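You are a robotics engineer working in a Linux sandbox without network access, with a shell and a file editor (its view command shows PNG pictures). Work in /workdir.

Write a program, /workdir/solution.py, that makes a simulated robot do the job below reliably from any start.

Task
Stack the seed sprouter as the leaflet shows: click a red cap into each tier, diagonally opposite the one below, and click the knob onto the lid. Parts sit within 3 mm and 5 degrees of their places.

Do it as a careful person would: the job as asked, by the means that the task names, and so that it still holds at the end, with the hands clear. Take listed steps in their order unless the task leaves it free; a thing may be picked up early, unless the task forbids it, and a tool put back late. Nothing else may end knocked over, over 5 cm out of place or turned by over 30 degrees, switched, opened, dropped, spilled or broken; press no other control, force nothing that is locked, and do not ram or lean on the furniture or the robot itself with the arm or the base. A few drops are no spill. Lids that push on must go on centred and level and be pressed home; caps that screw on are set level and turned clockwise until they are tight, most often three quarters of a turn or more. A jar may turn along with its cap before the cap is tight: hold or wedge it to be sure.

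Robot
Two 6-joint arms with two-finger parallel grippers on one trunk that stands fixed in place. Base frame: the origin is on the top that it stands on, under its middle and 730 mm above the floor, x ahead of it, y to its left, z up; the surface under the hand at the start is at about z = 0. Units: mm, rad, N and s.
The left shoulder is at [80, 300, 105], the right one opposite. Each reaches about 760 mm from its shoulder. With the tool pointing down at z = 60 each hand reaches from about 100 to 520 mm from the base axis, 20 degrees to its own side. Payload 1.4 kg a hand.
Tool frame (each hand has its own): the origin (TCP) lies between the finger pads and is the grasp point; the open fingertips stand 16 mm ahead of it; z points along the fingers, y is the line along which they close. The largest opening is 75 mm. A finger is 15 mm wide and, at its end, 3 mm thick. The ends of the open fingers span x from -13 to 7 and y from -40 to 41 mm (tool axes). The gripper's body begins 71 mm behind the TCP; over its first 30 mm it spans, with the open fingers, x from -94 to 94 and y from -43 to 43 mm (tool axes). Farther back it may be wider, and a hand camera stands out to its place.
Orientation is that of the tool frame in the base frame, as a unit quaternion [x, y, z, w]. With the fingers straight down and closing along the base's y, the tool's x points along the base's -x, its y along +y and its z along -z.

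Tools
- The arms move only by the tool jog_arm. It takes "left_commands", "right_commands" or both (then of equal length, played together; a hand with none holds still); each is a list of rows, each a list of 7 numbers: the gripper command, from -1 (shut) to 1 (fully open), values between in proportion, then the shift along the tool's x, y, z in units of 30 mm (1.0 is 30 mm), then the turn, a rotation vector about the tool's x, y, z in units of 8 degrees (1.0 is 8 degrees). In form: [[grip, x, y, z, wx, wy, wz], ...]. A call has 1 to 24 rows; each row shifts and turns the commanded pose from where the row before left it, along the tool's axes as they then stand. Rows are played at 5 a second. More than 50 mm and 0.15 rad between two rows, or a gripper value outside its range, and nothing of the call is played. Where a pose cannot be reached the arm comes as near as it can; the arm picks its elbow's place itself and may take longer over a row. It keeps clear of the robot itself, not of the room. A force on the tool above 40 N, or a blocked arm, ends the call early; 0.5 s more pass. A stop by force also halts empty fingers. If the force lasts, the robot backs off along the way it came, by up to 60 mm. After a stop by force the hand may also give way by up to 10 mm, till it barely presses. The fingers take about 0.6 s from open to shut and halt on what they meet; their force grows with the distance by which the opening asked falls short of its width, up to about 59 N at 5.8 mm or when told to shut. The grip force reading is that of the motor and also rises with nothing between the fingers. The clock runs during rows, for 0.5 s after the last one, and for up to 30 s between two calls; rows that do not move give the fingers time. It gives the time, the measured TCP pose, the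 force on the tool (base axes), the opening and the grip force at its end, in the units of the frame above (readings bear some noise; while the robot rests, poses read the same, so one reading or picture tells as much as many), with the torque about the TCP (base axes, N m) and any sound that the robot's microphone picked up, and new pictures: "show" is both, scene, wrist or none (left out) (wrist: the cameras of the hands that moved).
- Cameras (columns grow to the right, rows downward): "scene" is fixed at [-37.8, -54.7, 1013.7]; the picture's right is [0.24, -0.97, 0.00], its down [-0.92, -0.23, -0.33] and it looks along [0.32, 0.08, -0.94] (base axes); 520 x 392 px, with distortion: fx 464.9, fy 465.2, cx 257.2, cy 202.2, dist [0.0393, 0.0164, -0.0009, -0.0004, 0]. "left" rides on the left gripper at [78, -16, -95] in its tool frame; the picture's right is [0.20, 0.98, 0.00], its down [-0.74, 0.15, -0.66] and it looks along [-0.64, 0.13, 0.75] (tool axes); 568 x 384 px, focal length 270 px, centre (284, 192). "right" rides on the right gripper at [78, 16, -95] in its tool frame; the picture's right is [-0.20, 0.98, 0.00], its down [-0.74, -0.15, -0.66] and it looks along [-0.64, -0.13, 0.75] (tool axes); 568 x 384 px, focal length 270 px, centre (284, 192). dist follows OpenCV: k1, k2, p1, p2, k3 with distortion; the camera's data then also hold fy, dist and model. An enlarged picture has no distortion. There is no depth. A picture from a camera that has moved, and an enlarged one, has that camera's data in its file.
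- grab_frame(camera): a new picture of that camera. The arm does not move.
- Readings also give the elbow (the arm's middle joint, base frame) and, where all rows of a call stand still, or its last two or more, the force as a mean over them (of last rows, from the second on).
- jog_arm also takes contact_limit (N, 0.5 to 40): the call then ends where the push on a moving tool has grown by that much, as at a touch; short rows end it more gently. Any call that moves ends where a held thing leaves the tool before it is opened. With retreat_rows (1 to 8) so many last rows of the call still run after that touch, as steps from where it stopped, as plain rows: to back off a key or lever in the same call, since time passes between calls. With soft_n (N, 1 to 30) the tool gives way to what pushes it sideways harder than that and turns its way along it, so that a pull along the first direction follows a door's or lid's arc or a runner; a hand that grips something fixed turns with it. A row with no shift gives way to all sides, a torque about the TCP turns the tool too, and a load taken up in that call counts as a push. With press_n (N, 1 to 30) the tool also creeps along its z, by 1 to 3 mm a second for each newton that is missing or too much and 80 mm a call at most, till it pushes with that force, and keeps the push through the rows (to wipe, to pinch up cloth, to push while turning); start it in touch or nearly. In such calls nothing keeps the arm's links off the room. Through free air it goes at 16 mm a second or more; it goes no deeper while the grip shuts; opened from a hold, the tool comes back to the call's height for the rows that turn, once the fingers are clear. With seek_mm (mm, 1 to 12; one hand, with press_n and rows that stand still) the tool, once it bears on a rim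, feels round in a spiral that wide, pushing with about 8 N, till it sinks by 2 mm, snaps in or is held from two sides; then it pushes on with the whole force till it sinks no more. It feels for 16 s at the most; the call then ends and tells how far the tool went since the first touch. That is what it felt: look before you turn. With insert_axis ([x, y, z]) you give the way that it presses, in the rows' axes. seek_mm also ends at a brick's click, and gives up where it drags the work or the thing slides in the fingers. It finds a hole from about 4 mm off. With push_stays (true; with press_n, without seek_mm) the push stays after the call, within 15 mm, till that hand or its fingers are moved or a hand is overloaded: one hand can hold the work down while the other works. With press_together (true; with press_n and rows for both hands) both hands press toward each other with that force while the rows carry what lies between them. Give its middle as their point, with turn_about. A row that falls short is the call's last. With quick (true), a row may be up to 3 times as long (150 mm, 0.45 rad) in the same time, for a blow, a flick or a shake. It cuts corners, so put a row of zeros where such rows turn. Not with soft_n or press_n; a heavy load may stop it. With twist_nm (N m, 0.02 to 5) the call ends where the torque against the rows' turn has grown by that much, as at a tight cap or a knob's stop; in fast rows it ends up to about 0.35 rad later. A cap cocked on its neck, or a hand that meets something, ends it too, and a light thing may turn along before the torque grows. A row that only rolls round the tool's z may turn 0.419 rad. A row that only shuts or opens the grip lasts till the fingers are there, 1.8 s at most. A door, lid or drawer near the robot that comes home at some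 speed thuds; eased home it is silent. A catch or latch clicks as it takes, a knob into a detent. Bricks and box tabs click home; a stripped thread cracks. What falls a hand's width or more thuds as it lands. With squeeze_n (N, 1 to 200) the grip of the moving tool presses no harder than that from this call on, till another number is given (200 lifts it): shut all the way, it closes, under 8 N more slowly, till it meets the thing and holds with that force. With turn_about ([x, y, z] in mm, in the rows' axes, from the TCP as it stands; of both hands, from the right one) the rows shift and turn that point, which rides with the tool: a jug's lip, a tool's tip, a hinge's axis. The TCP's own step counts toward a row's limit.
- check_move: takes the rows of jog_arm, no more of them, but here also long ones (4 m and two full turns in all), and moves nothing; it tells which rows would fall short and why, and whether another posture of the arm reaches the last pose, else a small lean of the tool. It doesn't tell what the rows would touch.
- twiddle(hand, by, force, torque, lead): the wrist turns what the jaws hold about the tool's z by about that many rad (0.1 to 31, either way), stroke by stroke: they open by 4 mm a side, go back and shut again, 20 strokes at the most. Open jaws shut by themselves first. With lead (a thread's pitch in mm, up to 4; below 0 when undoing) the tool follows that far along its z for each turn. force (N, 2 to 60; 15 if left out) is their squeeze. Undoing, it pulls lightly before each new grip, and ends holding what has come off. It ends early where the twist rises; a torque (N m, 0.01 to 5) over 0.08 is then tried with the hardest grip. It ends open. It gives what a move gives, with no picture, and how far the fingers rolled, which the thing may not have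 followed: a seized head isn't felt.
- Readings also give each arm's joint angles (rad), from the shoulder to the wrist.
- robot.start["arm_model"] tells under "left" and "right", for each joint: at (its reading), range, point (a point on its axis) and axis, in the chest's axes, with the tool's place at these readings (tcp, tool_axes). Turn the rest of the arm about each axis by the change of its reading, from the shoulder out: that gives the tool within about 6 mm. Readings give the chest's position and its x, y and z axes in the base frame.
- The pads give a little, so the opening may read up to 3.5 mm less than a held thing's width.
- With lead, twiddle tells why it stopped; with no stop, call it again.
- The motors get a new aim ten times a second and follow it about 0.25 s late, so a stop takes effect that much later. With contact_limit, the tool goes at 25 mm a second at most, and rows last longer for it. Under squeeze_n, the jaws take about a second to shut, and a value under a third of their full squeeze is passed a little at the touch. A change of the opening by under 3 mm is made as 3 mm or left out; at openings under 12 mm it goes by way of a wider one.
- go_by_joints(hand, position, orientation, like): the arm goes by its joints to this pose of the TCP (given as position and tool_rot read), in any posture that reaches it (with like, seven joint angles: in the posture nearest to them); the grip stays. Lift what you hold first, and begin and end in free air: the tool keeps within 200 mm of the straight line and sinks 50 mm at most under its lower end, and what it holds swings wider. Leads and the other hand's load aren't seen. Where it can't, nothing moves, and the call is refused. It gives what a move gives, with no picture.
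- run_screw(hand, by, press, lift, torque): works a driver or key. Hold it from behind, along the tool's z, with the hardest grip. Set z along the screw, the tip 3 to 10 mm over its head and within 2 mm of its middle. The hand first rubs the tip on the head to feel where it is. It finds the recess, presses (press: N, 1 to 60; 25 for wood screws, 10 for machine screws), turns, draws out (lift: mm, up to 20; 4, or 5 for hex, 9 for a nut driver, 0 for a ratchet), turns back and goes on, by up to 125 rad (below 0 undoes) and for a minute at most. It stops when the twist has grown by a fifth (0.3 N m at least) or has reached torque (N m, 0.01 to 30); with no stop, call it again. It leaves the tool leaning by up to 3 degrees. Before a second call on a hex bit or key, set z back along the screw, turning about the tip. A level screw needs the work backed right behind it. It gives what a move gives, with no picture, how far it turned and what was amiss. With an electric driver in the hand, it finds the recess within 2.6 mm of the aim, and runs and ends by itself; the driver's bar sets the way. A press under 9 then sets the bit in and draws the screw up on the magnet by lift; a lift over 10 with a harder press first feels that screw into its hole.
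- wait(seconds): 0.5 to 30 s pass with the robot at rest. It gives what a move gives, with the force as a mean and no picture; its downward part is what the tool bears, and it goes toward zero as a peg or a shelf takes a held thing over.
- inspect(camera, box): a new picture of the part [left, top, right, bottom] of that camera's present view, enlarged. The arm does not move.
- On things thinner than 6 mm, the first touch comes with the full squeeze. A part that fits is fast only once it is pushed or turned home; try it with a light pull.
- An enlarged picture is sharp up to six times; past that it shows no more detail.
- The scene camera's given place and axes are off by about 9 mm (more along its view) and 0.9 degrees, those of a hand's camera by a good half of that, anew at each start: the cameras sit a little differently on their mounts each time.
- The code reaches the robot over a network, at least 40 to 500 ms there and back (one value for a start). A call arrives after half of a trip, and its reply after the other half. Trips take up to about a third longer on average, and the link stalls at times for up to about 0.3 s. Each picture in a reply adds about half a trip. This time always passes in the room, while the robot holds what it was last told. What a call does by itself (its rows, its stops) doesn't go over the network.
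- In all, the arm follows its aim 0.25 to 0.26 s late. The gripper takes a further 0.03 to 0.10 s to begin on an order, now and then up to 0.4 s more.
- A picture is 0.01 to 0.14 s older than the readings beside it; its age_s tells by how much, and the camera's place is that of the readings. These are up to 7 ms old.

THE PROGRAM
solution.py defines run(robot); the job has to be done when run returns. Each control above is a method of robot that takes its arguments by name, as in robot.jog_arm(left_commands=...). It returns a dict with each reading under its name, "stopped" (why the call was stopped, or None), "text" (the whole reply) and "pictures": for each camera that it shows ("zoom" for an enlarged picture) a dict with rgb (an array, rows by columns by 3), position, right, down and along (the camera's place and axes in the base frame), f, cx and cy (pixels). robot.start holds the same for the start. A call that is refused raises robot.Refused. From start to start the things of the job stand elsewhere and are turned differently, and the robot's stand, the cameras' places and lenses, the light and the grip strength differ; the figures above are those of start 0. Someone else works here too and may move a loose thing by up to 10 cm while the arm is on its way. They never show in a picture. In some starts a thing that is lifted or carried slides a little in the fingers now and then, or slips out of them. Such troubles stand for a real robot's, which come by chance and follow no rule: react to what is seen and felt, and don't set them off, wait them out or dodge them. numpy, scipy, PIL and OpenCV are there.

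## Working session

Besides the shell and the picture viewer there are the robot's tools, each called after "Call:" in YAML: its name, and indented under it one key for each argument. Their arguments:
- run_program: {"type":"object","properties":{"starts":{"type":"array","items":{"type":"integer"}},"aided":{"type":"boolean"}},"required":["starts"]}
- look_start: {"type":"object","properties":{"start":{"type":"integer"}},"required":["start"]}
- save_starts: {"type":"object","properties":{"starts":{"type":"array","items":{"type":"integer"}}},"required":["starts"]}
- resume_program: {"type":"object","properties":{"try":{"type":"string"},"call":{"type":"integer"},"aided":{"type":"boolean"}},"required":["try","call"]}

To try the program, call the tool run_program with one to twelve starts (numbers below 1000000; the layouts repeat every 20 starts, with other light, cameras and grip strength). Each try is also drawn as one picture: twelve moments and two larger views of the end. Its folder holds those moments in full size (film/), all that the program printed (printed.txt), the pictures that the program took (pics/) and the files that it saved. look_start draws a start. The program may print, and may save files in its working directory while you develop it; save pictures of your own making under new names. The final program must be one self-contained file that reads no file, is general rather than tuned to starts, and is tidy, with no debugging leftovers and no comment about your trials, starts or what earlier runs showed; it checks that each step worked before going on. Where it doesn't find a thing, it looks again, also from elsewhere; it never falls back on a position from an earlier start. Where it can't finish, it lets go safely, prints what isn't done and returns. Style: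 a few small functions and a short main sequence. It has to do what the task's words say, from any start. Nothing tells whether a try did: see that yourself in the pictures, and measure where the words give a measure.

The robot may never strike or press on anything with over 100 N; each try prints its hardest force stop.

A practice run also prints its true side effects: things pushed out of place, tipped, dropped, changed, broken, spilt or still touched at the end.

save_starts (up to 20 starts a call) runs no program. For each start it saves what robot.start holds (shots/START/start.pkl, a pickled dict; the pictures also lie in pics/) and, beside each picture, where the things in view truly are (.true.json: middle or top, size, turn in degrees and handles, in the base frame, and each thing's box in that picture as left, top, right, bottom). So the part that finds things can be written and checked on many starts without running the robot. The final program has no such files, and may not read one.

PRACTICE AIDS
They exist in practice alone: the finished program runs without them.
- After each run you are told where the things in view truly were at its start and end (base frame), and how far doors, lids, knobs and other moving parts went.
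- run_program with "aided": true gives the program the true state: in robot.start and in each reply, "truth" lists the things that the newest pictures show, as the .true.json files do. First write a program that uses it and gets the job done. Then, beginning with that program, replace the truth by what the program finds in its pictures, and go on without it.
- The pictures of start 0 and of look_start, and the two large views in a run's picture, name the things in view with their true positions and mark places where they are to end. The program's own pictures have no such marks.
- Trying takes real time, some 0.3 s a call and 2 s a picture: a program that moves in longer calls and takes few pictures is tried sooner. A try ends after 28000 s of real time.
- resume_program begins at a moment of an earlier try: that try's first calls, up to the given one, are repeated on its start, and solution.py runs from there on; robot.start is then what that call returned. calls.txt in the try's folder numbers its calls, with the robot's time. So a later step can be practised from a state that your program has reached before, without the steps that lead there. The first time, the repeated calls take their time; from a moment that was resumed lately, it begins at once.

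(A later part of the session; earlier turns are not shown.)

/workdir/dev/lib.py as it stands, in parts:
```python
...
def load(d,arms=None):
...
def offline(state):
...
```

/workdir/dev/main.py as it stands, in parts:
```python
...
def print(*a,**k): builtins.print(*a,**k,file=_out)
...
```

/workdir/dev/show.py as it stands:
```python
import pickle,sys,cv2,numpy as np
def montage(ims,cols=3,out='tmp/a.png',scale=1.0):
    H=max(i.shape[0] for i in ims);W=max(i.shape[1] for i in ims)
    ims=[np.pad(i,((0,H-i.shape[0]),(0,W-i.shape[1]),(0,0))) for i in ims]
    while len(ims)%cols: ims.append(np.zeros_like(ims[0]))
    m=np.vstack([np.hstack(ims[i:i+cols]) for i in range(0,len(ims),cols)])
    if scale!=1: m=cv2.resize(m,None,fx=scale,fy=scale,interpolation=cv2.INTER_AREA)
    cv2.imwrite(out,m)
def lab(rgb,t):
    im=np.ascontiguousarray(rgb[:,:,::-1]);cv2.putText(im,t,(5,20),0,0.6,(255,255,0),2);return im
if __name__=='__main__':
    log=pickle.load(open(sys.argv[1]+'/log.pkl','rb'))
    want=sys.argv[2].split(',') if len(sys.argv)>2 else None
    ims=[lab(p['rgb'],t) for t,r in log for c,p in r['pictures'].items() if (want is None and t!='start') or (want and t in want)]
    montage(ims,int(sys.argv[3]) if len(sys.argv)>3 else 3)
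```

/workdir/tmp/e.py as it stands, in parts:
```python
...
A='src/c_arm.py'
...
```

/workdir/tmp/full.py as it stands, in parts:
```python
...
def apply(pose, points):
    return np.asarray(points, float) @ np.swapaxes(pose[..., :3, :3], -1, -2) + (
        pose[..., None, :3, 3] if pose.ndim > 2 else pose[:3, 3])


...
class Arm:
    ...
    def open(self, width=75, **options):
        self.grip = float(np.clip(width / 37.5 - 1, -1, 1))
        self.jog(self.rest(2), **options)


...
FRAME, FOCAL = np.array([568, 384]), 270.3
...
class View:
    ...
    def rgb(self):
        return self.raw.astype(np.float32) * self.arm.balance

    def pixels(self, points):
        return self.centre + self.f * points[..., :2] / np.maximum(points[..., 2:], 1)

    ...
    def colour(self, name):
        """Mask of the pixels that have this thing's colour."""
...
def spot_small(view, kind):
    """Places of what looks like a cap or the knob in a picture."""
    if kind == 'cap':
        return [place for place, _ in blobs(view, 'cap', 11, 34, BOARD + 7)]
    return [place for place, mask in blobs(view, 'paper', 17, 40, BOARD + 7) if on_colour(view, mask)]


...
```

```bash
cd /workdir && grep -h END runs/028_*/out.txt | cut -c1-220; cat runs/028_start74/out.txt | grep -v examine | cut -c1-220 | head -120
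```

```text
END b(0,0,25;0/0) c(-12,37,58;100/0) t(-1,-1,65;271/0) t(-2,-1,102;90/0) t(-2,-2,139;270/0) l(-2,-2,166;181/0) k(-2,-2,179;56/0)
END b(0,0,25;0/0) t(0,-1,65;90/0) t(-1,0,102;270/0) t(-2,1,139;91/0) l(-1,1,166;0/0) k(-1,1,179;198/0)
END b(0,0,25;0/0) c(-6,39,58;271/0) t(0,-1,65;90/0) t(-1,-1,102;270/0) t(-2,-1,139;90/0) l(-3,-1,166;90/0) k(-3,-1,179;18/0)
END b(0,0,25;0/0) c(3,39,58;330/0) t(-1,-1,65;269/0) t(-2,-1,102;89/0) t(-2,-1,139;270/0) l(-3,-1,166;90/0) k(-3,-1,179;310/0)
END b(0,0,25;0/0) c(38,5,58;282/0) t(-1,0,65;90/0) t(-2,0,102;270/0) t(-3,-1,139;89/0) l(-4,-1,166;-1/0) k(-4,-1,179;166/0)
END b(0,0,25;0/0) t(-1,0,65;270/0) t(-2,1,102;90/0) c(-2,40,132;104/0) t(-3,1,139;270/0) l(-4,1,166;270/0) k(-4,1,179;185/0)
END b(0,0,25;0/0) c(-28,28,58;105/0) t(0,0,65;270/0) c(26,-28,95;98/0) t(-1,0,102;90/0) t(-2,0,139;270/0) l(-3,1,166;181/0) k(-3,1,179;343/0)
END b(0,0,25;0/0) t(1,1,65;90/0) c(-15,-35,95;131/0) t(0,2,102;270/0) c(15,39,132;80/0) t(0,3,139;90/0) l(0,3,166;90/0) k(0,3,179;136/0)
END c(-189,-253,9;6/90) c(112,387,19;135/90) l(82,-346,22;119/0) k(56,-233,24;42/0) b(0,0,25;0/0) t(-90,356,32;302/0) t(56,288,32;201/0) t(-77,-250,32;310/0)
END b(0,0,25;0/0) t(-1,-1,65;180/0) c(15,-38,95;60/0) t(-1,-2,102;0/0) t(-2,-2,139;180/0) l(-1,-1,166;90/0) k(-1,-1,179;289/0)
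state sv.pkl at call 138
  [140 #50] look tier share 1.01 [-2.3  1.   0.4 -0.7  0.4 -0.2] w 0.0
  [142 #51] look lid share 0.93 [ 1.9  0.8  0.1 -0.1  0.1 -0.1] w 0.0
  [144 #52] look base share 0.90 [ 0.4  3.6 -0.2  0.2  0.2  0.2] w 0.0
  [147 #53] look tier share 1.01 [-1.6 -2.1  0.1 -0.4 -0.1 -0.1] w 0.0
  [149 #54] look tier share 1.03 [ 0.6  0.4 -1.3  0.3  0.1  0.1] w 0.0
state s0.pkl at call 171
===== tier 1
PLAN tier right 1.00 last  w 27 from [ 261.1 -254.6   32.4] to [241.4 -26.6  46.2] tilts -1 0
PLAN tier left 1.00 last  w 27 from [258.2 223.   32.1] to [241.4 -26.6  46.2] tilts -0 0
PLAN tier left 1.00 last  w 27 from [464.1 311.4  30.6] to [241.4 -26.6  46.2] tilts -0 0
  [177 #63] confirm base share 1.00 [-1.1 -4.2  0.3  0.2  0.8 -0.3] w 27.0
  [180 #64] confirm tier share 0.98 [-0.3  0.4  0.6  0.1  0.   0.1] w 27.0
  [195 #65] check_hold tier share 0.93 [ 0.1  0.6  0.5  0.2 -0.3  0.6] w 2.7
  [205] lower tier rest 0.2 [0.2 0.2] ([242.0, -28.0, 66.0], -37.0, 1, [43.0, 88.0])
  [211 #66] confirm tier share 0.97 [-0.8  1.3 -0.3 -0.6  0.2  0.1] w 14.6
state s1.pkl at call 211
===== cap 2
PLAN cap right 0.94 lean 90  w 42 from [ 155.  -373.8   10.5] to [ 245. -475.    9.] tilts -2 -2
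PLAN cap left -0.14 lean 12  w 42 from [167.4 362.7  10.9] to [305.  350.   11.9] tilts 35 -44
PLAN cap left 0.98 lean 90  w 42 from [362.6 401.2  19.4] to [365. 380.  19.] tilts 2 2
  [215 #67] confirm cap share 1.00 [ 0.9 -0.3  0.  -0.5 -0.   0.2] w 41.6
  [236] lower cap rest -0.5 [ 0.2 -0. ] ([362.0, 392.0, 19.0], 14.0, 91, [8.0, 30.0])
PLAN cap right 0.94 lean 90  w 42 from [ 155.  -373.8   10.5] to [ 245. -475.    9.] tilts -2 -2
PLAN cap left -0.14 lean 12  w 42 from [167.4 362.7  10.9] to [425.  335.   11.9] tilts 35 -44
PLAN cap left 0.60 lean 5  w 42 from [364.7 388.7  19. ] to [320.   95.    0.8] tilts -39 47
  [250 #70] confirm cap share 0.99 [ 0.2 -1.5  0.  -0.4 -0.5  0.2] w 42.4
  [274] lower cap rest 0.7 [ 0.5 -0.4] ([263.0, -464.0, 9.0], 138.0, 89, [-1.0, 19.0])
PLAN cap right 0.50 lean 19  w 42 from [ 249.5 -461.3   10.1] to [ 260.  -460.     2.9] tilts -26 45
PLAN cap left -0.14 lean 12  w 42 from [167.4 362.7  10.9] to [425.  335.   11.9] tilts 35 -44
PLAN cap left 0.60 lean 5  w 42 from [364.7 388.7  19. ] to [320.   95.    0.8] tilts -39 47
  [288 #73] confirm cap share 1.00 [-1.2 -1.4  1.7 -1.5 -0.4  0.4] w 41.8
  [313] lower cap rest 0.1 [ 0.3 -0.9] ([321.0, 98.0, 12.0], -165.0, 4, [0.0, 23.0])
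PLAN cap right 0.50 lean 19  w 42 from [ 249.5 -461.3   10.1] to [ 260.  -460.     2.9] tilts -26 45
PLAN cap left -0.14 lean 12  w 42 from [167.4 362.7  10.9] to [305.  365.   11.9] tilts 35 -44
PLAN cap right 0.94 last  w 42 from [321.   95.   12.1] to [279.  -24.5  51.5] tilts -8 -8
  [328 #76] confirm cap share 1.00 [-2.1  1.7  2.4 -0.2  0.2  0.1] w 42.0
  [call 337 jog_arm says: stopped in row 4 (right hand): the held thing left the tool; the commanded pose is now the measured one ]
Setback: the right arm stopped on its way: stopped in row 4 (right hand): the held thing left the tool; the commanded pose is now the measured one
PLAN cap right 0.50 lean 19  w 42 from [ 249.5 -461.3   10.1] to [ 260.  -460.     2.9] tilts -26 45
PLAN cap left -0.14 lean 12  w 42 from [167.4 362.7  10.9] to [305.  365.   11.9] tilts 35 -44
PLAN cap left 0.98 lean 90  w 42 from [291.2 104.2  11.8] to [305.  80.   9.] tilts -0 2
  [351 #80] confirm cap share 0.93 0.93 0.93 0.00 0.93 0.93 None w 41.6
Setback: the cap is not where it was
PLAN cap right 0.48 lean 19  w 42 from [ 249.5 -461.3   10.1] to [ 260.  -460.     2.9] tilts -26 45
PLAN cap left -0.15 lean 12  w 42 from [167.4 362.7  10.9] to [440.  365.   11.9] tilts 35 -44
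PLAN cap left 0.96 lean 90  w 42 from [295.6 103.1   9.5] to [350. 110.   9.] tilts -1 -2
  [376 #90] confirm cap share 1.00 [-3.1  1.5  1.4  0.5 -1.4  0. ] w 41.6
  [404] lower cap rest 1.6 [0.2 0.1] ([352.0, 124.0, 9.0], 171.0, 90, [-4.0, 22.0])
PLAN cap right 0.50 lean 19  w 42 from [ 249.5 -461.3   10.1] to [ 260.  -460.     2.9] tilts -26 45
PLAN cap left -0.17 lean 12  w 42 from [167.4 362.7  10.9] to [350.  365.   11.9] tilts 35 -44
PLAN cap left 0.63 lean 5  w 42 from [352.4 122.3   9. ] to [380.  -40.    0.8] tilts 45 -39
  [417 #93] confirm cap share 0.82 [-1.8 -3.   1.1  0.6  0.6  0. ] w 41.6
  [440] lower cap rest 2.4 [ 0.5 -1.3] ([383.0, -36.0, 12.0], -74.0, 6, [0.0, 24.0])
PLAN cap right 0.49 lean 19  w 42 from [ 249.5 -461.3   10.1] to [ 260.  -460.     2.9] tilts -26 45
PLAN cap left -0.14 lean 12  w 42 from [167.4 362.7  10.9] to [305.  365.   11.9] tilts 35 -44
PLAN cap right 0.92 last  w 42 from [382.8 -36.   11.8] to [279.  -24.5  51.5] tilts -7 -8
  [456 #96] confirm cap share 0.99 [-1.5 -1.7  0.8  0.   0.5  0.2] w 41.6
  [472 #97] check_hold cap share 1.00 [-1.8  1.3  0.  -0.2 -0.2  0. ] w 16.9
  [473 #98] confirm tier share 0.64 [ 0.8 -0.3 -2.1  0.3  0.3 -0.5] w 16.9
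  [491] lower cap rest 0.1 [0.2 0.1] ([281.0, -23.0, 59.0], 155.0, 1, [48.0, 70.0])
    snap at 17 F [ 0.6  1.1 15.8] moved [-2.6  0.4 -3. ] slack 0.45
state s2.pkl at call 501
===== tier 3
PLAN tier right 0.70 last  w 27 from [ 261.1 -254.6   32.4] to [240.4 -29.7  81.5] tilts -5 -5
PLAN tier left 0.93 last  w 27 from [258.2 223.   32.1] to [240.4 -29.7  81.5] tilts 10 10
  [507 #99] confirm tier share 0.96 [-0.4 -0.6  1.1 -0.8  0.1  0.3] w 28.7
  [511 #100] confirm tier share 0.96 [ 1.5  2.1 -0.7  0.1  0.1  0.4] w 28.7
  [523 #101] check_hold tier share 0.98 [ 0.6 -0.5 -6.9 -0.3  1.3  0.4] w 2.7
  [536] lower tier rest 0.4 [-0.3 -0.4] ([242.0, -28.0, 65.0], -37.0, 0, [43.0, 87.0])
  [542 #102] confirm tier share 0.86 [-0.1  0.3 -0.2  0.4  0.  -0. ] w 14.6
state s3.pkl at call 542
===== cap 4
PLAN cap right 0.50 lean 19  w 42 from [ 249.5 -461.3   10.1] to [ 260.  -460.     2.9] tilts -26 45
PLAN cap left 0.07 lean 19  w 28 from [167.4 362.7  10.9] to [245.  125.    2.9] tilts -27 45
  [548 #103] confirm cap share 0.98 [-0.3 -1.5  1.1 -0.5 -0.2  0. ] w 42.0
  [call 557 jog_arm says: stopped in row 8 (right hand): the held thing left the tool; the commanded pose is now the measured one ]
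Setback: the right arm stopped on its way: stopped in row 8 (right hand): the held thing left the tool; the commanded pose is now the measured one
PLAN cap right 0.98 last  w 42 from [ 346.1 -451.5   10.9] to [200.1 -35.2  87.9] tilts 3 4
PLAN cap left 0.07 lean 19  w 28 from [167.4 362.7  10.9] to [245.  125.    2.9] tilts -27 45
  [574 #109] confirm cap share 1.00 [ 2.6  3.1  0.6 -0.3 -1.4 -0. ] w 41.6
  [586 #110] check_hold cap share 1.00 [ 0.6 -0.4  0.2  0.3 -0.   0. ] w 16.9
  [587 #111] confirm tier share 0.58 [-0.8  0.4 -1.1 -0.1 -0.5  0. ] w 16.9
  [600] lower cap rest 12.7 [0.5 0.2] ([201.0, -33.0, 109.0], 172.0, 1, [98.0, 120.0])
  [603] rub True ([202.0, -34.0, 100.0], 172.0, 2, [88.0, 111.0]) ([241.0, -29.0, 102.0], 143.0, 0, [80.0, 124.0])
    snap at 20 F [ 0.4 -0.6 16.4] moved [ 0.1 -0.6 -2.6] slack 0.37
state s4.pkl at call 616
===== tier 5
PLAN tier right 0.90 last  w 27 from [ 261.1 -254.6   32.4] to [238.7 -30.  118.7] tilts 14 15
  [619 #112] confirm tier share 0.86 [ 0.2  1.7  0.7 -0.3 -0.5 -0.3] w 26.0
  [622 #113] confirm tier share 1.01 [ 3.1 -0.3 -0.2  0.7 -0.4 -0.2] w 26.0
  [633 #114] check_hold tier share 0.82 [ 0.2 -0.1 -3.1  0.5 -0.3 -0.2] w 2.7
  [643] lower tier rest 0.5 [ 0.9 -0.1] ([241.0, -28.0, 102.0], 143.0, 0, [80.0, 124.0])
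  [649 #115] confirm tier share 0.91 [-0.2  0.3 -0.9  0.6  0.4  0. ] w 14.6
state s5.pkl at call 649
===== cap 6
PLAN cap left 0.01 lean 19  w 28 from [167.4 362.7  10.9] to [245.  125.    2.9] tilts -27 45
  [655 #116] confirm cap share 0.95 [ 0.9  2.3  0.   0.7 -0.  -0.1] w 27.7
  [676] lower cap rest 1.1 [-0.1 -0.1] ([248.0, 128.0, 13.0], 180.0, 18, [0.0, 27.0])
PLAN cap right 0.76 last  w 42 from [240.2 125.5  11.4] to [278.6 -24.1 124. ] tilts 13 12
  [692 #119] confirm cap share 1.00 [-2.7  4.1  4.  -1.1 -0.7 -0.1] w 41.6
  [708 #120] check_hold cap share 1.00 [ 0.3 -0.4  1.6  0.1 -0.   0. ] w 16.7
  [709 #121] confirm tier share 0.69 [ 0.5 -0.4 -0.2  0.2  0.5  0.1] w 16.7
  [724] lower cap rest 0.3 [0.  0.7] ([279.0, -22.0, 133.0], 98.0, 1, [122.0, 144.0])
    snap at 20 F [ 0.3 -0.1 17.2] moved [-0.9 -0.2 -3.2] slack 0.31
state s6.pkl at call 735
===== lid 7
PLAN lid right 0.86 last  w 36 from [ 456.2 -346.4   21.8] to [239.8 -28.9 155.9] tilts 20 20
  [738 #122] confirm tier share 0.93 [-1.2  1.7  0.4  0.2  0.6  0.5] w 35.7
  [742 #123] confirm lid share 1.00 [-0.4  1.3 -0.9 -0.1 -0.2  0. ] w 35.7
  [759 #124] check_hold lid share 0.91 [ 0.7  0.  -0.5  0.1 -0.3  2.7] w 10.8
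  [770] lower lid rest 0.2 [0.  0.2] ([239.0, -27.0, 167.0], -127.0, 1, [154.0, 179.0])
  [776 #125] confirm lid share 0.95 [-0.2  0.2 -1.7  0.4 -0.4 -0.2] w 22.8
state s7.pkl at call 776
===== knob 8
PLAN knob right 0.65 lean 90  w 54 from [ 445.1 -130.7   15.6] to [ 440. -220.   25.] tilts 48 -42
  [780 #126] confirm knob share 0.91 [ 1.8 -2.1  1.1  0.5  1.1 -0.2] w 53.8
  [809] lower knob rest 1.1 [ 0.6 -0.7] ([449.0, -228.0, 25.0], -170.0, 88, [3.0, 46.0])
PLAN knob right 0.74 lean 5  w 54 from [ 437.5 -230.6   26.3] to [ 440. -235.   11.] tilts -33 39
  [822 #129] confirm knob share 1.00 [-1.7  0.3 -0.2 -0.2  0.6  0.3] w 53.6
```

```bash
cd /workdir && cat > tmp/q.py <<'E'
import pickle,glob,numpy as np
np.set_printoptions(precision=1,suppress=True,linewidth=200)
for d in sorted(glob.glob('runs/028_*')):
    L=pickle.load(open(d+'/log.pkl','rb'));last={};print(d);prev=None
    for i,e in enumerate(L):
        if not e['truth']: continue
        for t in e['truth']:
            if t['name']=='sprouter base': last['b']=np.array(t['centre'][:2])
            if 'b' in last and t['name'] in('sprouting tier','sprouter lid') and np.hypot(*(t['centre'][:2]-last['b']))<12:
                for k,z in (('1',43),('2',80),('3',117),('l',154)):
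                    if abs(t['foot_top_z'][0]-z)<=1: last[k]=np.array(t['centre'][:2])
        if '1' not in last: continue
        s=' '.join('%s(%d,%d)'%(k,*(last[k]-(last[p] if p else 0))) for k,p in zip('b123l',(None,'b','1','2','3')) if k in last)
        if s!=prev: print('   ',e['call'],e['arm'][0],e['tag'][:16].ljust(16),s)
        prev=s
E
python3 tmp/q.py
```

```text
runs/028_start62
    205 r confirm tier     b(244,-25) 1(0,0)
    318 l confirm tier     b(244,-25) 1(-1,0)
    353 l confirm tier     b(244,-25) 1(0,1) 2(0,0)
    485 l confirm tier     b(244,-25) 1(0,1) 2(-1,0)
    555 l confirm tier     b(244,-25) 1(0,1) 2(-1,0) 3(0,-1)
    673 r confirm tier     b(244,-25) 1(0,1) 2(-1,0) 3(1,-1)
    710 r confirm lid      b(244,-25) 1(0,1) 2(-1,0) 3(1,-1) l(-1,-1)
runs/028_start71
    212 r confirm tier     b(270,-175) 1(0,1)
    328 r confirm tier     b(268,-176) 1(0,-1)
    364 r confirm tier     b(268,-176) 1(0,-1) 2(0,1)
    488 r confirm tier     b(268,-176) 1(0,-1) 2(0,0)
    518 r confirm tier     b(268,-176) 1(0,-1) 2(-1,1) 3(0,0)
    600 r confirm tier     b(268,-176) 1(0,-1) 2(-1,1) 3(-1,0)
    631 r confirm lid      b(268,-176) 1(0,-1) 2(-1,1) 3(-1,0) l(0,-1)
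runs/028_start72
    211 l confirm tier     b(245,-27) 1(0,-1)
    299 l confirm tier     b(245,-28) 1(0,0)
    329 l confirm tier     b(245,-28) 1(0,-1) 2(0,0)
    487 r confirm tier     b(245,-28) 1(0,-1) 2(-1,0)
    521 r confirm tier     b(245,-28) 1(0,-1) 2(-1,0) 3(1,1)
    697 r confirm lid      b(245,-28) 1(0,-1) 2(-1,0) 3(0,1) l(0,1)
runs/028_start73
    206 r confirm tier     b(285,-90) 1(0,0)
    421 l confirm tier     b(284,-93) 1(0,0)
    454 l confirm tier     b(284,-93) 1(-1,0) 2(0,-1)
    546 l confirm tier     b(283,-94) 1(0,-1) 2(-1,0)Traceback (most recent call last):
  File "/workdir/tmp/q.py", line 13, in <module>
    s=' '.join('%s(%d,%d)'%(k,*(last[k]-(last[p] if p else 0))) for k,p in zip('b123l',(None,'b','1','2','3')) if k in last)
  File "/workdir/tmp/q.py", line 13, in <genexpr>
    s=' '.join('%s(%d,%d)'%(k,*(last[k]-(last[p] if p else 0))) for k,p in zip('b123l',(None,'b','1','2','3')) if k in last)
                                         ~~~~^^^
KeyError: '3'
```

```bash
cd /workdir && grep -v PLAN runs/028_start79/out.txt | cut -c1-200 | sed -n 1,90p; ls runs/028_start79
```

```text
state sv.pkl at call 139
  [141 #50] look lid share 0.99 [-1.7 -0.2  0.4  0.6 -0.  -0.1] w 0.0
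  [141 #50] examine lid True [ 387.8 -353.2   22. ] lean 1 yaw 89 ([392.0, -351.0, 22.0], -90.0, 0, [10.0, 33.0])
  [143 #51] look tier share 0.99 [-1.9 -0.6 -0.3 -0.3 -0.3 -0.3] w 0.0
  [143 #51] examine tier True [ 233.6 -352.    31.7] lean 1 yaw -91 ([238.0, -350.0, 32.0], -90.0, 0, [10.0, 54.0])
  [145 #52] look base share 1.00 [-2.1 -0.3  0.5  0.2 -0.5  0.1] w 0.0
  [145 #52] examine base True [ 230.7 -147.    26.7] lean 1 yaw 68 ([236.0, -147.0, 25.0], -113.0, 0, [0.0, 50.0])
  [149 #53] look tier share 1.02 [-0.6 -1.  -0.9 -0.4 -0.  -0.4] w 0.0
  [149 #53] examine tier True [364.4 213.6  29.8] lean 1 yaw -88 ([369.0, 212.0, 32.0], -88.0, 0, [10.0, 54.0])
  [151 #54] look tier share 0.98 [-2.4  0.7  0.2 -0.9 -0.  -0.2] w 0.0
  [151 #54] examine tier True [208.6 207.4  32.3] lean 2 yaw -87 ([215.0, 205.0, 32.0], -88.0, 0, [10.0, 54.0])
  [155 #56] examine cap True [145.6 393.3   9.9] lean 4 yaw -40 ([151.0, 392.0, 11.0], 50.0, 0, [0.0, 22.0])
  [159 #58] examine cap True [342.5 341.9  18.8] lean 89 yaw 178 ([347.0, 338.0, 19.0], -15.0, 90, [10.0, 28.0])
  [167 #61] examine cap True [  83.4 -489.9   11.3] lean 91 yaw -88 ([90.0, -486.0, 9.0], -179.0, 90, [-3.0, 22.0])
  [171 #63] examine knob True [ 358.4 -460.1   24.8] lean 0 yaw 87 ([361.0, -456.0, 24.0], 32.0, 0, [10.0, 38.0])
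state s0.pkl at call 171
===== tier 1
  [175 #64] confirm base share 1.00 [ 1.8 -0.2 -1.6  0.4  0.  -0.1] w 27.0
  [179 #65] confirm tier share 0.96 [ 1.6 -1.1 -0.1  0.2 -0.   0.2] w 27.0
  [191 #66] check_hold tier share 0.91 [ 0.2 -0.5 -0.1  0.1  0.1 -0.2] w 2.8
  [202] lower tier rest -0.2 [-0.3  0.6] ([235.0, -146.0, 66.0], 67.0, 1, [43.0, 88.0])
  [208 #67] confirm tier share 0.99 [-0.9 -0.7 -0.4  1.   0.  -0.2] w 14.6
state s1.pkl at call 208
===== cap 2
  [212 #68] confirm cap share 1.00 [ 1.  -0.4 -0.1  1.  -1.  -0.5] w 41.9
  [230] lower cap rest 0.5 [ 0.4 -0.5] ([235.0, -475.0, 19.0], 170.0, 90, [6.0, 32.0])
  [239 #70] examine cap True [ 230.9 -479.4   20.6] lean 90 yaw -100 ([234.0, -475.0, 19.0], 170.0, 90, [7.0, 32.0])
  [243 #71] confirm cap share 0.98 [-0.2  3.6  1.9 -2.   1.9  0.2] w 42.2
  [call 252 jog_arm says: stopped in row 11 (left hand): the held thing left the tool; the commanded pose is now the measured one ]
Setback: the left arm stopped on its way: stopped in row 11 (left hand): the held thing left the tool; the commanded pose is now the measured one
  [259 #73] examine cap True [241.1 320.7  20.3] lean 1 yaw 53 ([248.0, 315.0, 21.0], 10.0, 0, [10.0, 32.0])
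  [266 #74] confirm cap share 0.00 0.00 0.00 0.00 0.00 0.00 None w 41.9
Setback: the cap is not where it was
  [275 #76] examine cap True [240.8 318.4  20.3] lean 1 yaw 6 ([248.0, 315.0, 21.0], 10.0, 0, [10.0, 32.0])
  [281 #77] confirm cap share 0.00 0.00 0.00 0.00 0.00 0.00 None w 41.9
Setback: the cap is not where it was
  [290 #79] examine cap True [244.2 318.5  21.7] lean 0 yaw 103 ([248.0, 315.0, 21.0], 10.0, 0, [10.0, 32.0])
  [296 #80] confirm cap share 0.00 0.00 0.00 0.00 0.00 0.00 None w 41.9
Setback: the cap is not where it was
  [305 #82] examine cap True [244.1 317.3  21.2] lean 0 yaw 68 ([248.0, 315.0, 21.0], 10.0, 0, [10.0, 32.0])
  [308 #83] confirm cap share 1.00 [-0.3  1.5 -0.4  1.2 -0.4  0. ] w 42.5
  [333] lower cap rest -0.7 [-0.7  0.1] ([248.0, 80.0, 11.0], -98.0, 1, [0.0, 22.0])
  [345 #85] examine cap True [240.8  83.3  11.4] lean 1 yaw 127 ([248.0, 80.0, 11.0], -98.0, 0, [0.0, 22.0])
  [348 #86] confirm cap share 1.00 [ 1.6 -2.1  1.1 -1.2 -1.8  0.5] w 41.9
  [361 #87] check_hold cap share 1.00 [-1.1  0.5  0.  -0.2 -0.  -0.1] w 17.1
  [362 #88] confirm tier share 0.54 [ 0.4 -0.2  0.3  0.8 -0.  -0.3] w 17.1
  [372] lower cap rest 11.9 [ 0.1 -0.4] ([220.0, -109.0, 71.0], 37.0, 0, [60.0, 83.0])
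  [373] rub True ([220.0, -112.0, 67.0], 36.0, 1, [55.0, 78.0]) ([235.0, -148.0, 65.0], 68.0, 0, [43.0, 87.0])
    snap at 20 F [-0.1  0.5 17.6] moved [ 0.4 -1.7 -2.9] slack 0.46
state s2.pkl at call 387
===== tier 3
  [390 #89] confirm tier share 0.87 [-0.1 -3.  -0.   0.6  0.1  0.9] w 26.0
  [394 #90] confirm tier share 0.84 [ 2.1 -2.6  2.8  0.9  0.6  0.1] w 26.0
  [410 #91] check_hold tier share 0.00 0.88 [-0.6 -0.4 -3.   0.4 -0.2 -0.2] w 2.5
  [422] lower tier rest 6.0 [ 1.  -0.1] ([235.0, -148.0, 103.0], -112.0, 1, [80.0, 125.0])
  [431] rub False ([232.0, -154.0, 102.0], -111.0, 0, [80.0, 124.0]) ([232.0, -154.0, 65.0], 69.0, 0, [43.0, 87.0])
  [435 #92] check_hold tier share 0.93 [ 0.4 -0.1 -5.9 -1.   0.   0.2] w 2.5
  [447] lower tier rest 0.9 [3.4 4.2] ([232.0, -154.0, 65.0], 69.0, 0, [43.0, 87.0])
  [453 #93] confirm tier share 0.76 [-0.8  2.3  1.9 -0.9  2.7  0.1] w 14.6
Setback: the tier does not sit right
  [459 #94] confirm tier share 0.84 [ 0.2  1.9 -0.7  0.   0.4 -0. ] w 26.7
  [474 #95] check_hold tier share 0.92 [ 0.5 -0.2  0.2  0.2  0.2 -0.1] w 2.8
  [486] lower tier rest 5.9 [0.1 0.9] ([232.0, -154.0, 65.0], 69.0, 0, [43.0, 87.0])
  [495] rub False ([232.0, -154.0, 65.0], 69.0, 0, [43.0, 87.0]) ([232.0, -154.0, 65.0], 69.0, 0, [43.0, 87.0])
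  [499 #96] check_hold tier share 0.90 [ 0.   0.4 -0.1 -0.2  0.5 -0. ] w 2.8
  [507] lower tier rest 5.8 [ 0.5 -0.3] ([232.0, -154.0, 65.0], 69.0, 0, [43.0, 87.0])
  [516] rub False ([231.0, -154.0, 65.0], 69.0, 0, [43.0, 87.0]) ([231.0, -154.0, 65.0], 69.0, 0, [43.0, 87.0])
  [520 #97] check_hold tier share 0.92 [ 0.1 -0.   0.1  0.1  0.3  0. ] w 2.8
  [528] lower tier rest 6.0 [1.6 0.1] ([231.0, -154.0, 65.0], 69.0, 0, [43.0, 87.0])
  [537] rub False ([232.0, -154.0, 65.0], 69.0, 0, [43.0, 87.0]) ([232.0, -154.0, 65.0], 69.0, 0, [43.0, 87.0])
Setback: the tier does not go into its seat
  [556] lower tier rest -0.4 [ 0.2 -0.2] ([277.0, 5.0, 22.0], -112.0, 0, [0.0, 44.0])
  [563 #98] look tier share 1.03 [-1.5  1.7  1.3 -0.7  0.4  0.3] w 0.0
  [563 #98] examine tier True [274.    6.3  22.7] lean 1 yaw -112 ([277.0, 5.0, 22.0], -112.0, 0, [0.0, 44.0])
  [565 #99] look tier share 0.95 [-2.4 -4.5 -0.1  0.5 -0.2  1.7] w 0.0
  [565 #99] examine tier True [ 229.2 -154.7   64.7] lean 0 yaw 70 ([232.0, -154.0, 65.0], 69.0, 0, [43.0, 87.0])
  [568 #100] confirm tier share 0.92 [ 0.1 -0.1 -0.3  0.3  0.2 -0.4] w 27.0
  [571 #101] confirm tier share 0.95 [-1.1 -0.2 -0.3 -0.1 -0.5 -0. ] w 27.0
  [583 #102] check_hold tier share 0.93 [-0.6  1.1 -4.7 -1.8  0.5 -0.2] w 2.8
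  [594] lower tier rest 0.7 [0.2 0.6] ([232.0, -154.0, 65.0], 69.0, 0, [43.0, 87.0])
  [600 #103] confirm tier share 0.92 [-0.3 -0.5  0.1 -0.4 -0.3 -0.1] w 14.6
state s3.pkl at call 600
===== cap 4
  [605 #104] confirm cap share 0.85 [-1.5 -1.9  0.3  0.5  0.7  0.1] w 41.9
  [call 614 jog_arm says: stopped in row 16 (right hand): the held thing left the tool; the commanded pose is now the measured one ]
Setback: the right arm stopped on its way: stopped in row 16 (right hand): the held thing left the tool; the commanded pose is now the measured one
  [621 #106] examine cap True [ 240.5 -515.    19.5] lean 85 yaw -75 ([243.0, -508.0, 19.0], -165.0, 90, [8.0, 30.0])
  [626 #107] confirm cap share 0.93 [ 3.4 -2.9  0.  -0.8 -0.8  0.2] w 41.9
  [call 635 jog_arm says: stopped in row 4 (left hand): the held thing left the tool; the commanded pose is now the measured one ]
Setback: the left arm stopped on its way: stopped in row 4 (left hand): the held thing left the tool; the commanded pose is now the measured one
calls.txt
end.pkl
film
film.png
log.pkl
out.txt
pics
printed.txt
s0.pkl
s1.pkl
s2.pkl
s3.pkl
s4.pkl
s5.pkl
s6.pkl
s7.pkl
s8.pkl
solution.py
sv.pkl
```

```bash
cd /workdir && cat dev/v_fit.py; python3 dev/v_fit.py "028_79:73,74,77,80,83,93" 3 1.0
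```

```text
exec(open('/workdir/dev/lib.py').read())
ims=[]
for spec in sys.argv[1].split():
    r,idx=spec.split(':');L,arms,V=load(glob.glob('runs/'+r.replace('_','_start'))[0])
    for i in map(int,idx.split(',')):
        v=V[i];kind,P=v.e['fit'];hold='hold' in v.tag
        G=inv(v.arm.mount)@v.e['held'][1] if hold else P
        Q,s=fit(v,Part(kind,G),G,3 if hold else 8 if kind not in ROUND else 4)
        ims.append(draw(v,Q,kind,lab(v.raw,f'{r} {i} {v.tag} {s:.2f}'),(255,0,255)))
montage(ims,int(sys.argv[2]),scale=float(sys.argv[3]))Traceback (most recent call last):
  File "/workdir/dev/v_fit.py", line 6, in <module>
    v=V[i];kind,P=v.e['fit'];hold='hold' in v.tag
                  ~~~^^^^^^^
KeyError: 'fit'
```

View /workdir/tmp/a.png

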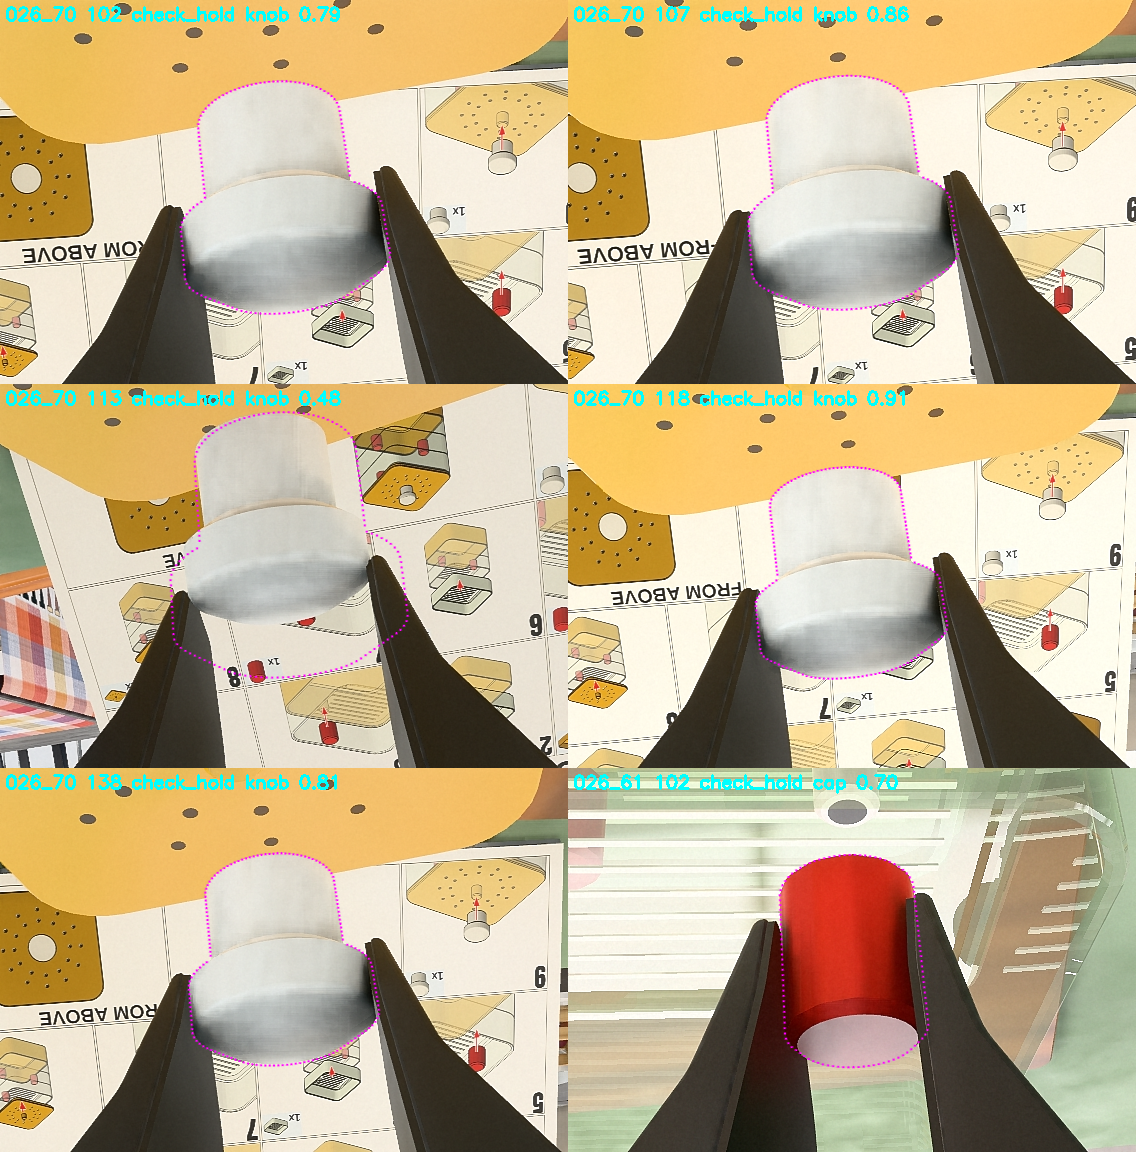

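```bash
cd /workdir && python3 dev/v_fit.py "028_79:74,77,80,83,93 028_74:80" 3 0.8
```

```text
(no output)
```

View /workdir/tmp/a.png

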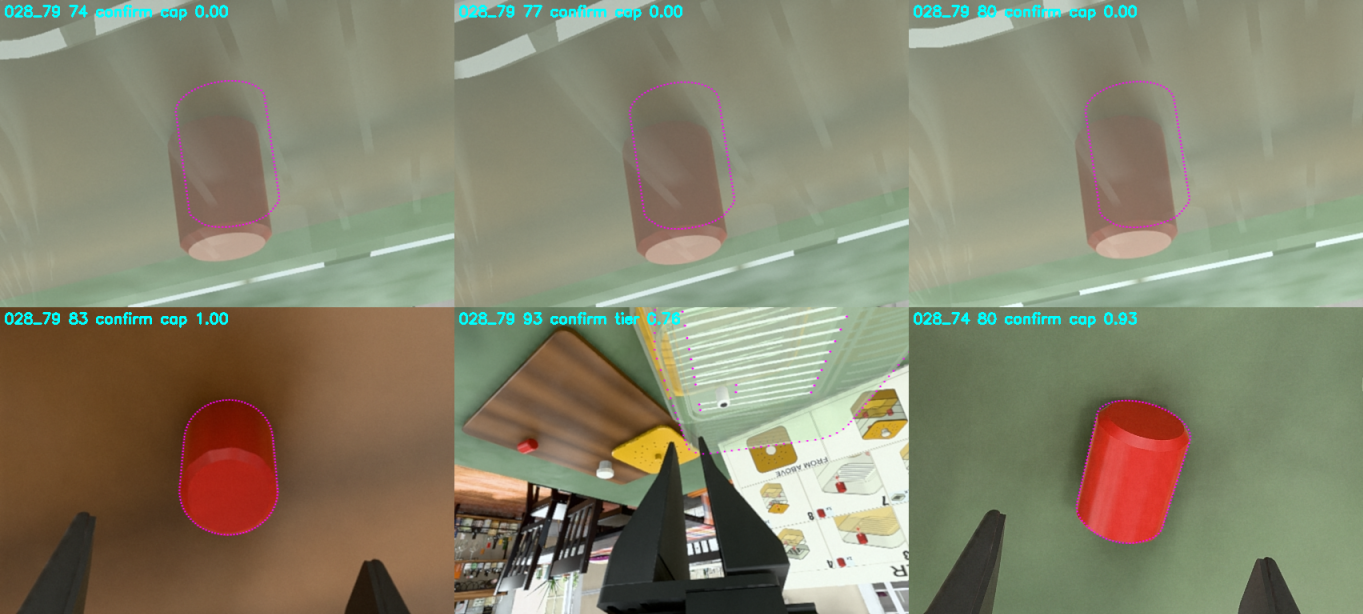

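```bash
cd /workdir && grep -v PLAN runs/028_start72/out.txt | grep -E "knob|Setback" | cut -c1-170 | head -40; cat > tmp/q.py <<'E'
exec(open('/workdir/dev/lib.py').read())
L,arms,V=load('runs/028_start72');w,A=offline('runs/028_start72/sv.pkl');ims=[]
for i,v in enumerate(V[:26]):
    if v.tag!='overview' or v.arm.name!='right': continue
    a=A[1];v.arm.offset,v.arm.mount,v.arm.balance=a.offset,a.mount,a.balance
    p=v.pixels(apply(inv(v.camera),[392,-374,22]))
    if (p<30).any() or (p>FRAME-30).any(): continue
    x,y=p.astype(int);c=lambda im: cv2.resize(im[y-30:y+30,x-30:x+30],(240,240),interpolation=cv2.INTER_NEAREST)
    m=np.dstack([v.colour('paper'),v.colour('table'),v.colour('board')]).astype(np.uint8)*255
    ims+=[c(v.raw[...,::-1].copy()),c(m)];print(i,a.balance,v.raw[y,x],v.rgb[y,x],[np.round(q[:2]) for q in spot_small(v,'knob')])
montage(ims,6)
E
python3 tmp/q.py
```

```text
  [169 #61] examine knob False [-2000.     0.    14.] lean 0 yaw 0 ([392.0, -374.0, 24.0], -155.0, 0, [10.0, 38.0])
===== knob 8
  [697 #105] examine knob False [-2000.     0.    14.] lean 0 yaw 0 ([392.0, -374.0, 24.0], -155.0, 0, [10.0, 38.0])
  [717 #113] examine knob False [ 217.9 -511.1   17. ] lean 0 yaw 0 ([392.0, -374.0, 24.0], -155.0, 0, [10.0, 38.0])
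  [743 #124] examine knob False [558.8  61.2  17. ] lean 0 yaw 0 ([392.0, -374.0, 24.0], -155.0, 0, [10.0, 38.0])
Setback: a knob is not to be found
  [751 #127] examine knob False [-2000.     0.    14.] lean 0 yaw 0 ([392.0, -374.0, 24.0], -155.0, 0, [10.0, 38.0])
  [770 #135] examine knob False [ 216.7 -514.3   17. ] lean 0 yaw 0 ([392.0, -374.0, 24.0], -155.0, 0, [10.0, 38.0])
  [806 #151] examine knob False [ 401.1 -358.3   17. ] lean 0 yaw 0 ([328.0, -352.0, 24.0], -155.0, 0, [10.0, 38.0])
Setback: a knob is not to be found
  [808 #151] examine knob False [-2000.     0.    14.] lean 0 yaw 0 ([328.0, -352.0, 24.0], -155.0, 0, [10.0, 38.0])
  [825 #158] examine knob False [ 557.  -116.8   17. ] lean 0 yaw 0 ([328.0, -352.0, 24.0], -155.0, 0, [10.0, 38.0])
  [847 #168] examine knob False [562.   63.6  17. ] lean 0 yaw 0 ([328.0, -352.0, 24.0], -155.0, 0, [10.0, 38.0])
Setback: a knob is not to be found
  [855 #171] examine knob False [-2000.     0.    14.] lean 0 yaw 0 ([328.0, -352.0, 24.0], -155.0, 0, [10.0, 38.0])
  [892 #188] examine knob False [ 333.9 -335.9   25. ] lean 83 yaw -174 ([328.0, -352.0, 24.0], -155.0, 0, [10.0, 38.0])
  [896 #190] examine knob False [ 490.1 -136.1   17. ] lean 0 yaw 0 ([328.0, -352.0, 24.0], -155.0, 0, [10.0, 38.0])
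  [905 #194] examine knob False [ 343.  -339.6   17. ] lean 0 yaw 0 ([328.0, -352.0, 24.0], -155.0, 0, [10.0, 38.0])
  [910 #196] examine knob False [559.  -84.4  17. ] lean 0 yaw 0 ([328.0, -352.0, 24.0], -155.0, 0, [10.0, 38.0])
Setback: a knob is not to be found
  [921 #200] examine knob False [-2000.     0.    14.] lean 0 yaw 0 ([328.0, -352.0, 24.0], -155.0, 0, [10.0, 38.0])
  [938 #208] examine knob False [218.8  53.   96.8] lean 0 yaw 0 ([328.0, -352.0, 24.0], -155.0, 0, [10.0, 38.0])
  [962 #219] examine knob False [ 333.  -342.    17.3] lean 165 yaw 15 ([328.0, -352.0, 24.0], -155.0, 0, [10.0, 38.0])
  [972 #223] examine knob False [268.8 -60.8  59.8] lean 0 yaw 0 ([328.0, -352.0, 24.0], -155.0, 0, [10.0, 38.0])
  [987 #229] examine knob False [ 333.  -338.    25.4] lean 1 yaw 119 ([328.0, -352.0, 24.0], -155.0, 0, [10.0, 38.0])
Setback: a knob is not to be found
  [1000 #234] examine knob False [-2000.     0.    14.] lean 0 yaw 0 ([328.0, -352.0, 24.0], -155.0, 0, [10.0, 38.0])
  [1021 #243] examine knob False [ 444.  -562.8   17. ] lean 0 yaw 0 ([328.0, -352.0, 24.0], -155.0, 0, [10.0, 38.0])
  [1025 #245] examine knob False [ 418.9 -163.1   17. ] lean 0 yaw 0 ([328.0, -352.0, 24.0], -155.0, 0, [10.0, 38.0])
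Setback: a knob is not to be found
  [1057 #258] examine knob False [-2000.     0.    14.] lean 0 yaw 0 ([328.0, -352.0, 24.0], -155.0, 0, [10.0, 38.0])
  [1072 #265] examine knob False [249.9 -48.2 -14.2] lean 98 yaw 107 ([328.0, -352.0, 24.0], -155.0, 0, [10.0, 38.0])
  [1099 #277] examine knob False [ 617.9 -180.9   17. ] lean 0 yaw 0 ([328.0, -352.0, 24.0], -155.0, 0, [10.0, 38.0])
Setback: a knob is not to be found
  [1105 #279] examine knob False [-2000.     0.    14.] lean 0 yaw 0 ([328.0, -352.0, 24.0], -155.0, 0, [10.0, 38.0])
  [1116 #284] examine knob False [490.7 231.4  17. ] lean 0 yaw 0 ([328.0, -352.0, 24.0], -155.0, 0, [10.0, 38.0])
  [1130 #290] examine knob False [ 358.3 -381.4   17. ] lean 0 yaw 0 ([328.0, -352.0, 24.0], -155.0, 0, [10.0, 38.0])
  [1147 #297] examine knob False [ 328.9 -338.6   17. ] lean 0 yaw 0 ([328.0, -352.0, 24.0], -155.0, 0, [10.0, 38.0])
  [1157 #302] examine knob False [228.5 -74.6  59.8] lean 0 yaw 0 ([328.0, -352.0, 24.0], -155.0, 0, [10.0, 38.0])
  [1168 #306] examine knob False [493.2 208.9  17. ] lean 0 yaw 0 ([328.0, -352.0, 24.0], -155.0, 0, [10.0, 38.0])
13 [0.84 0.96 1.3 ] [111 103  90] [ 93.36  99.   116.79] []
14 [0.84 0.96 1.3 ] [128 117  99] [107.65 112.46 128.46] []
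15 [0.84 0.96 1.3 ] [78 49 17] [65.6  47.1  22.06] []
16 [0.84 0.96 1.3 ] [90 56 23] [75.69 53.83 29.85] []
20 [0.84 0.96 1.3 ] [247 233 205] [207.74 223.96 266.01] []
21 [0.84 0.96 1.3 ] [94 58 21] [79.06 55.75 27.25] []
22 [0.84 0.96 1.3 ] [76 48 20] [63.92 46.14 25.95] []
```

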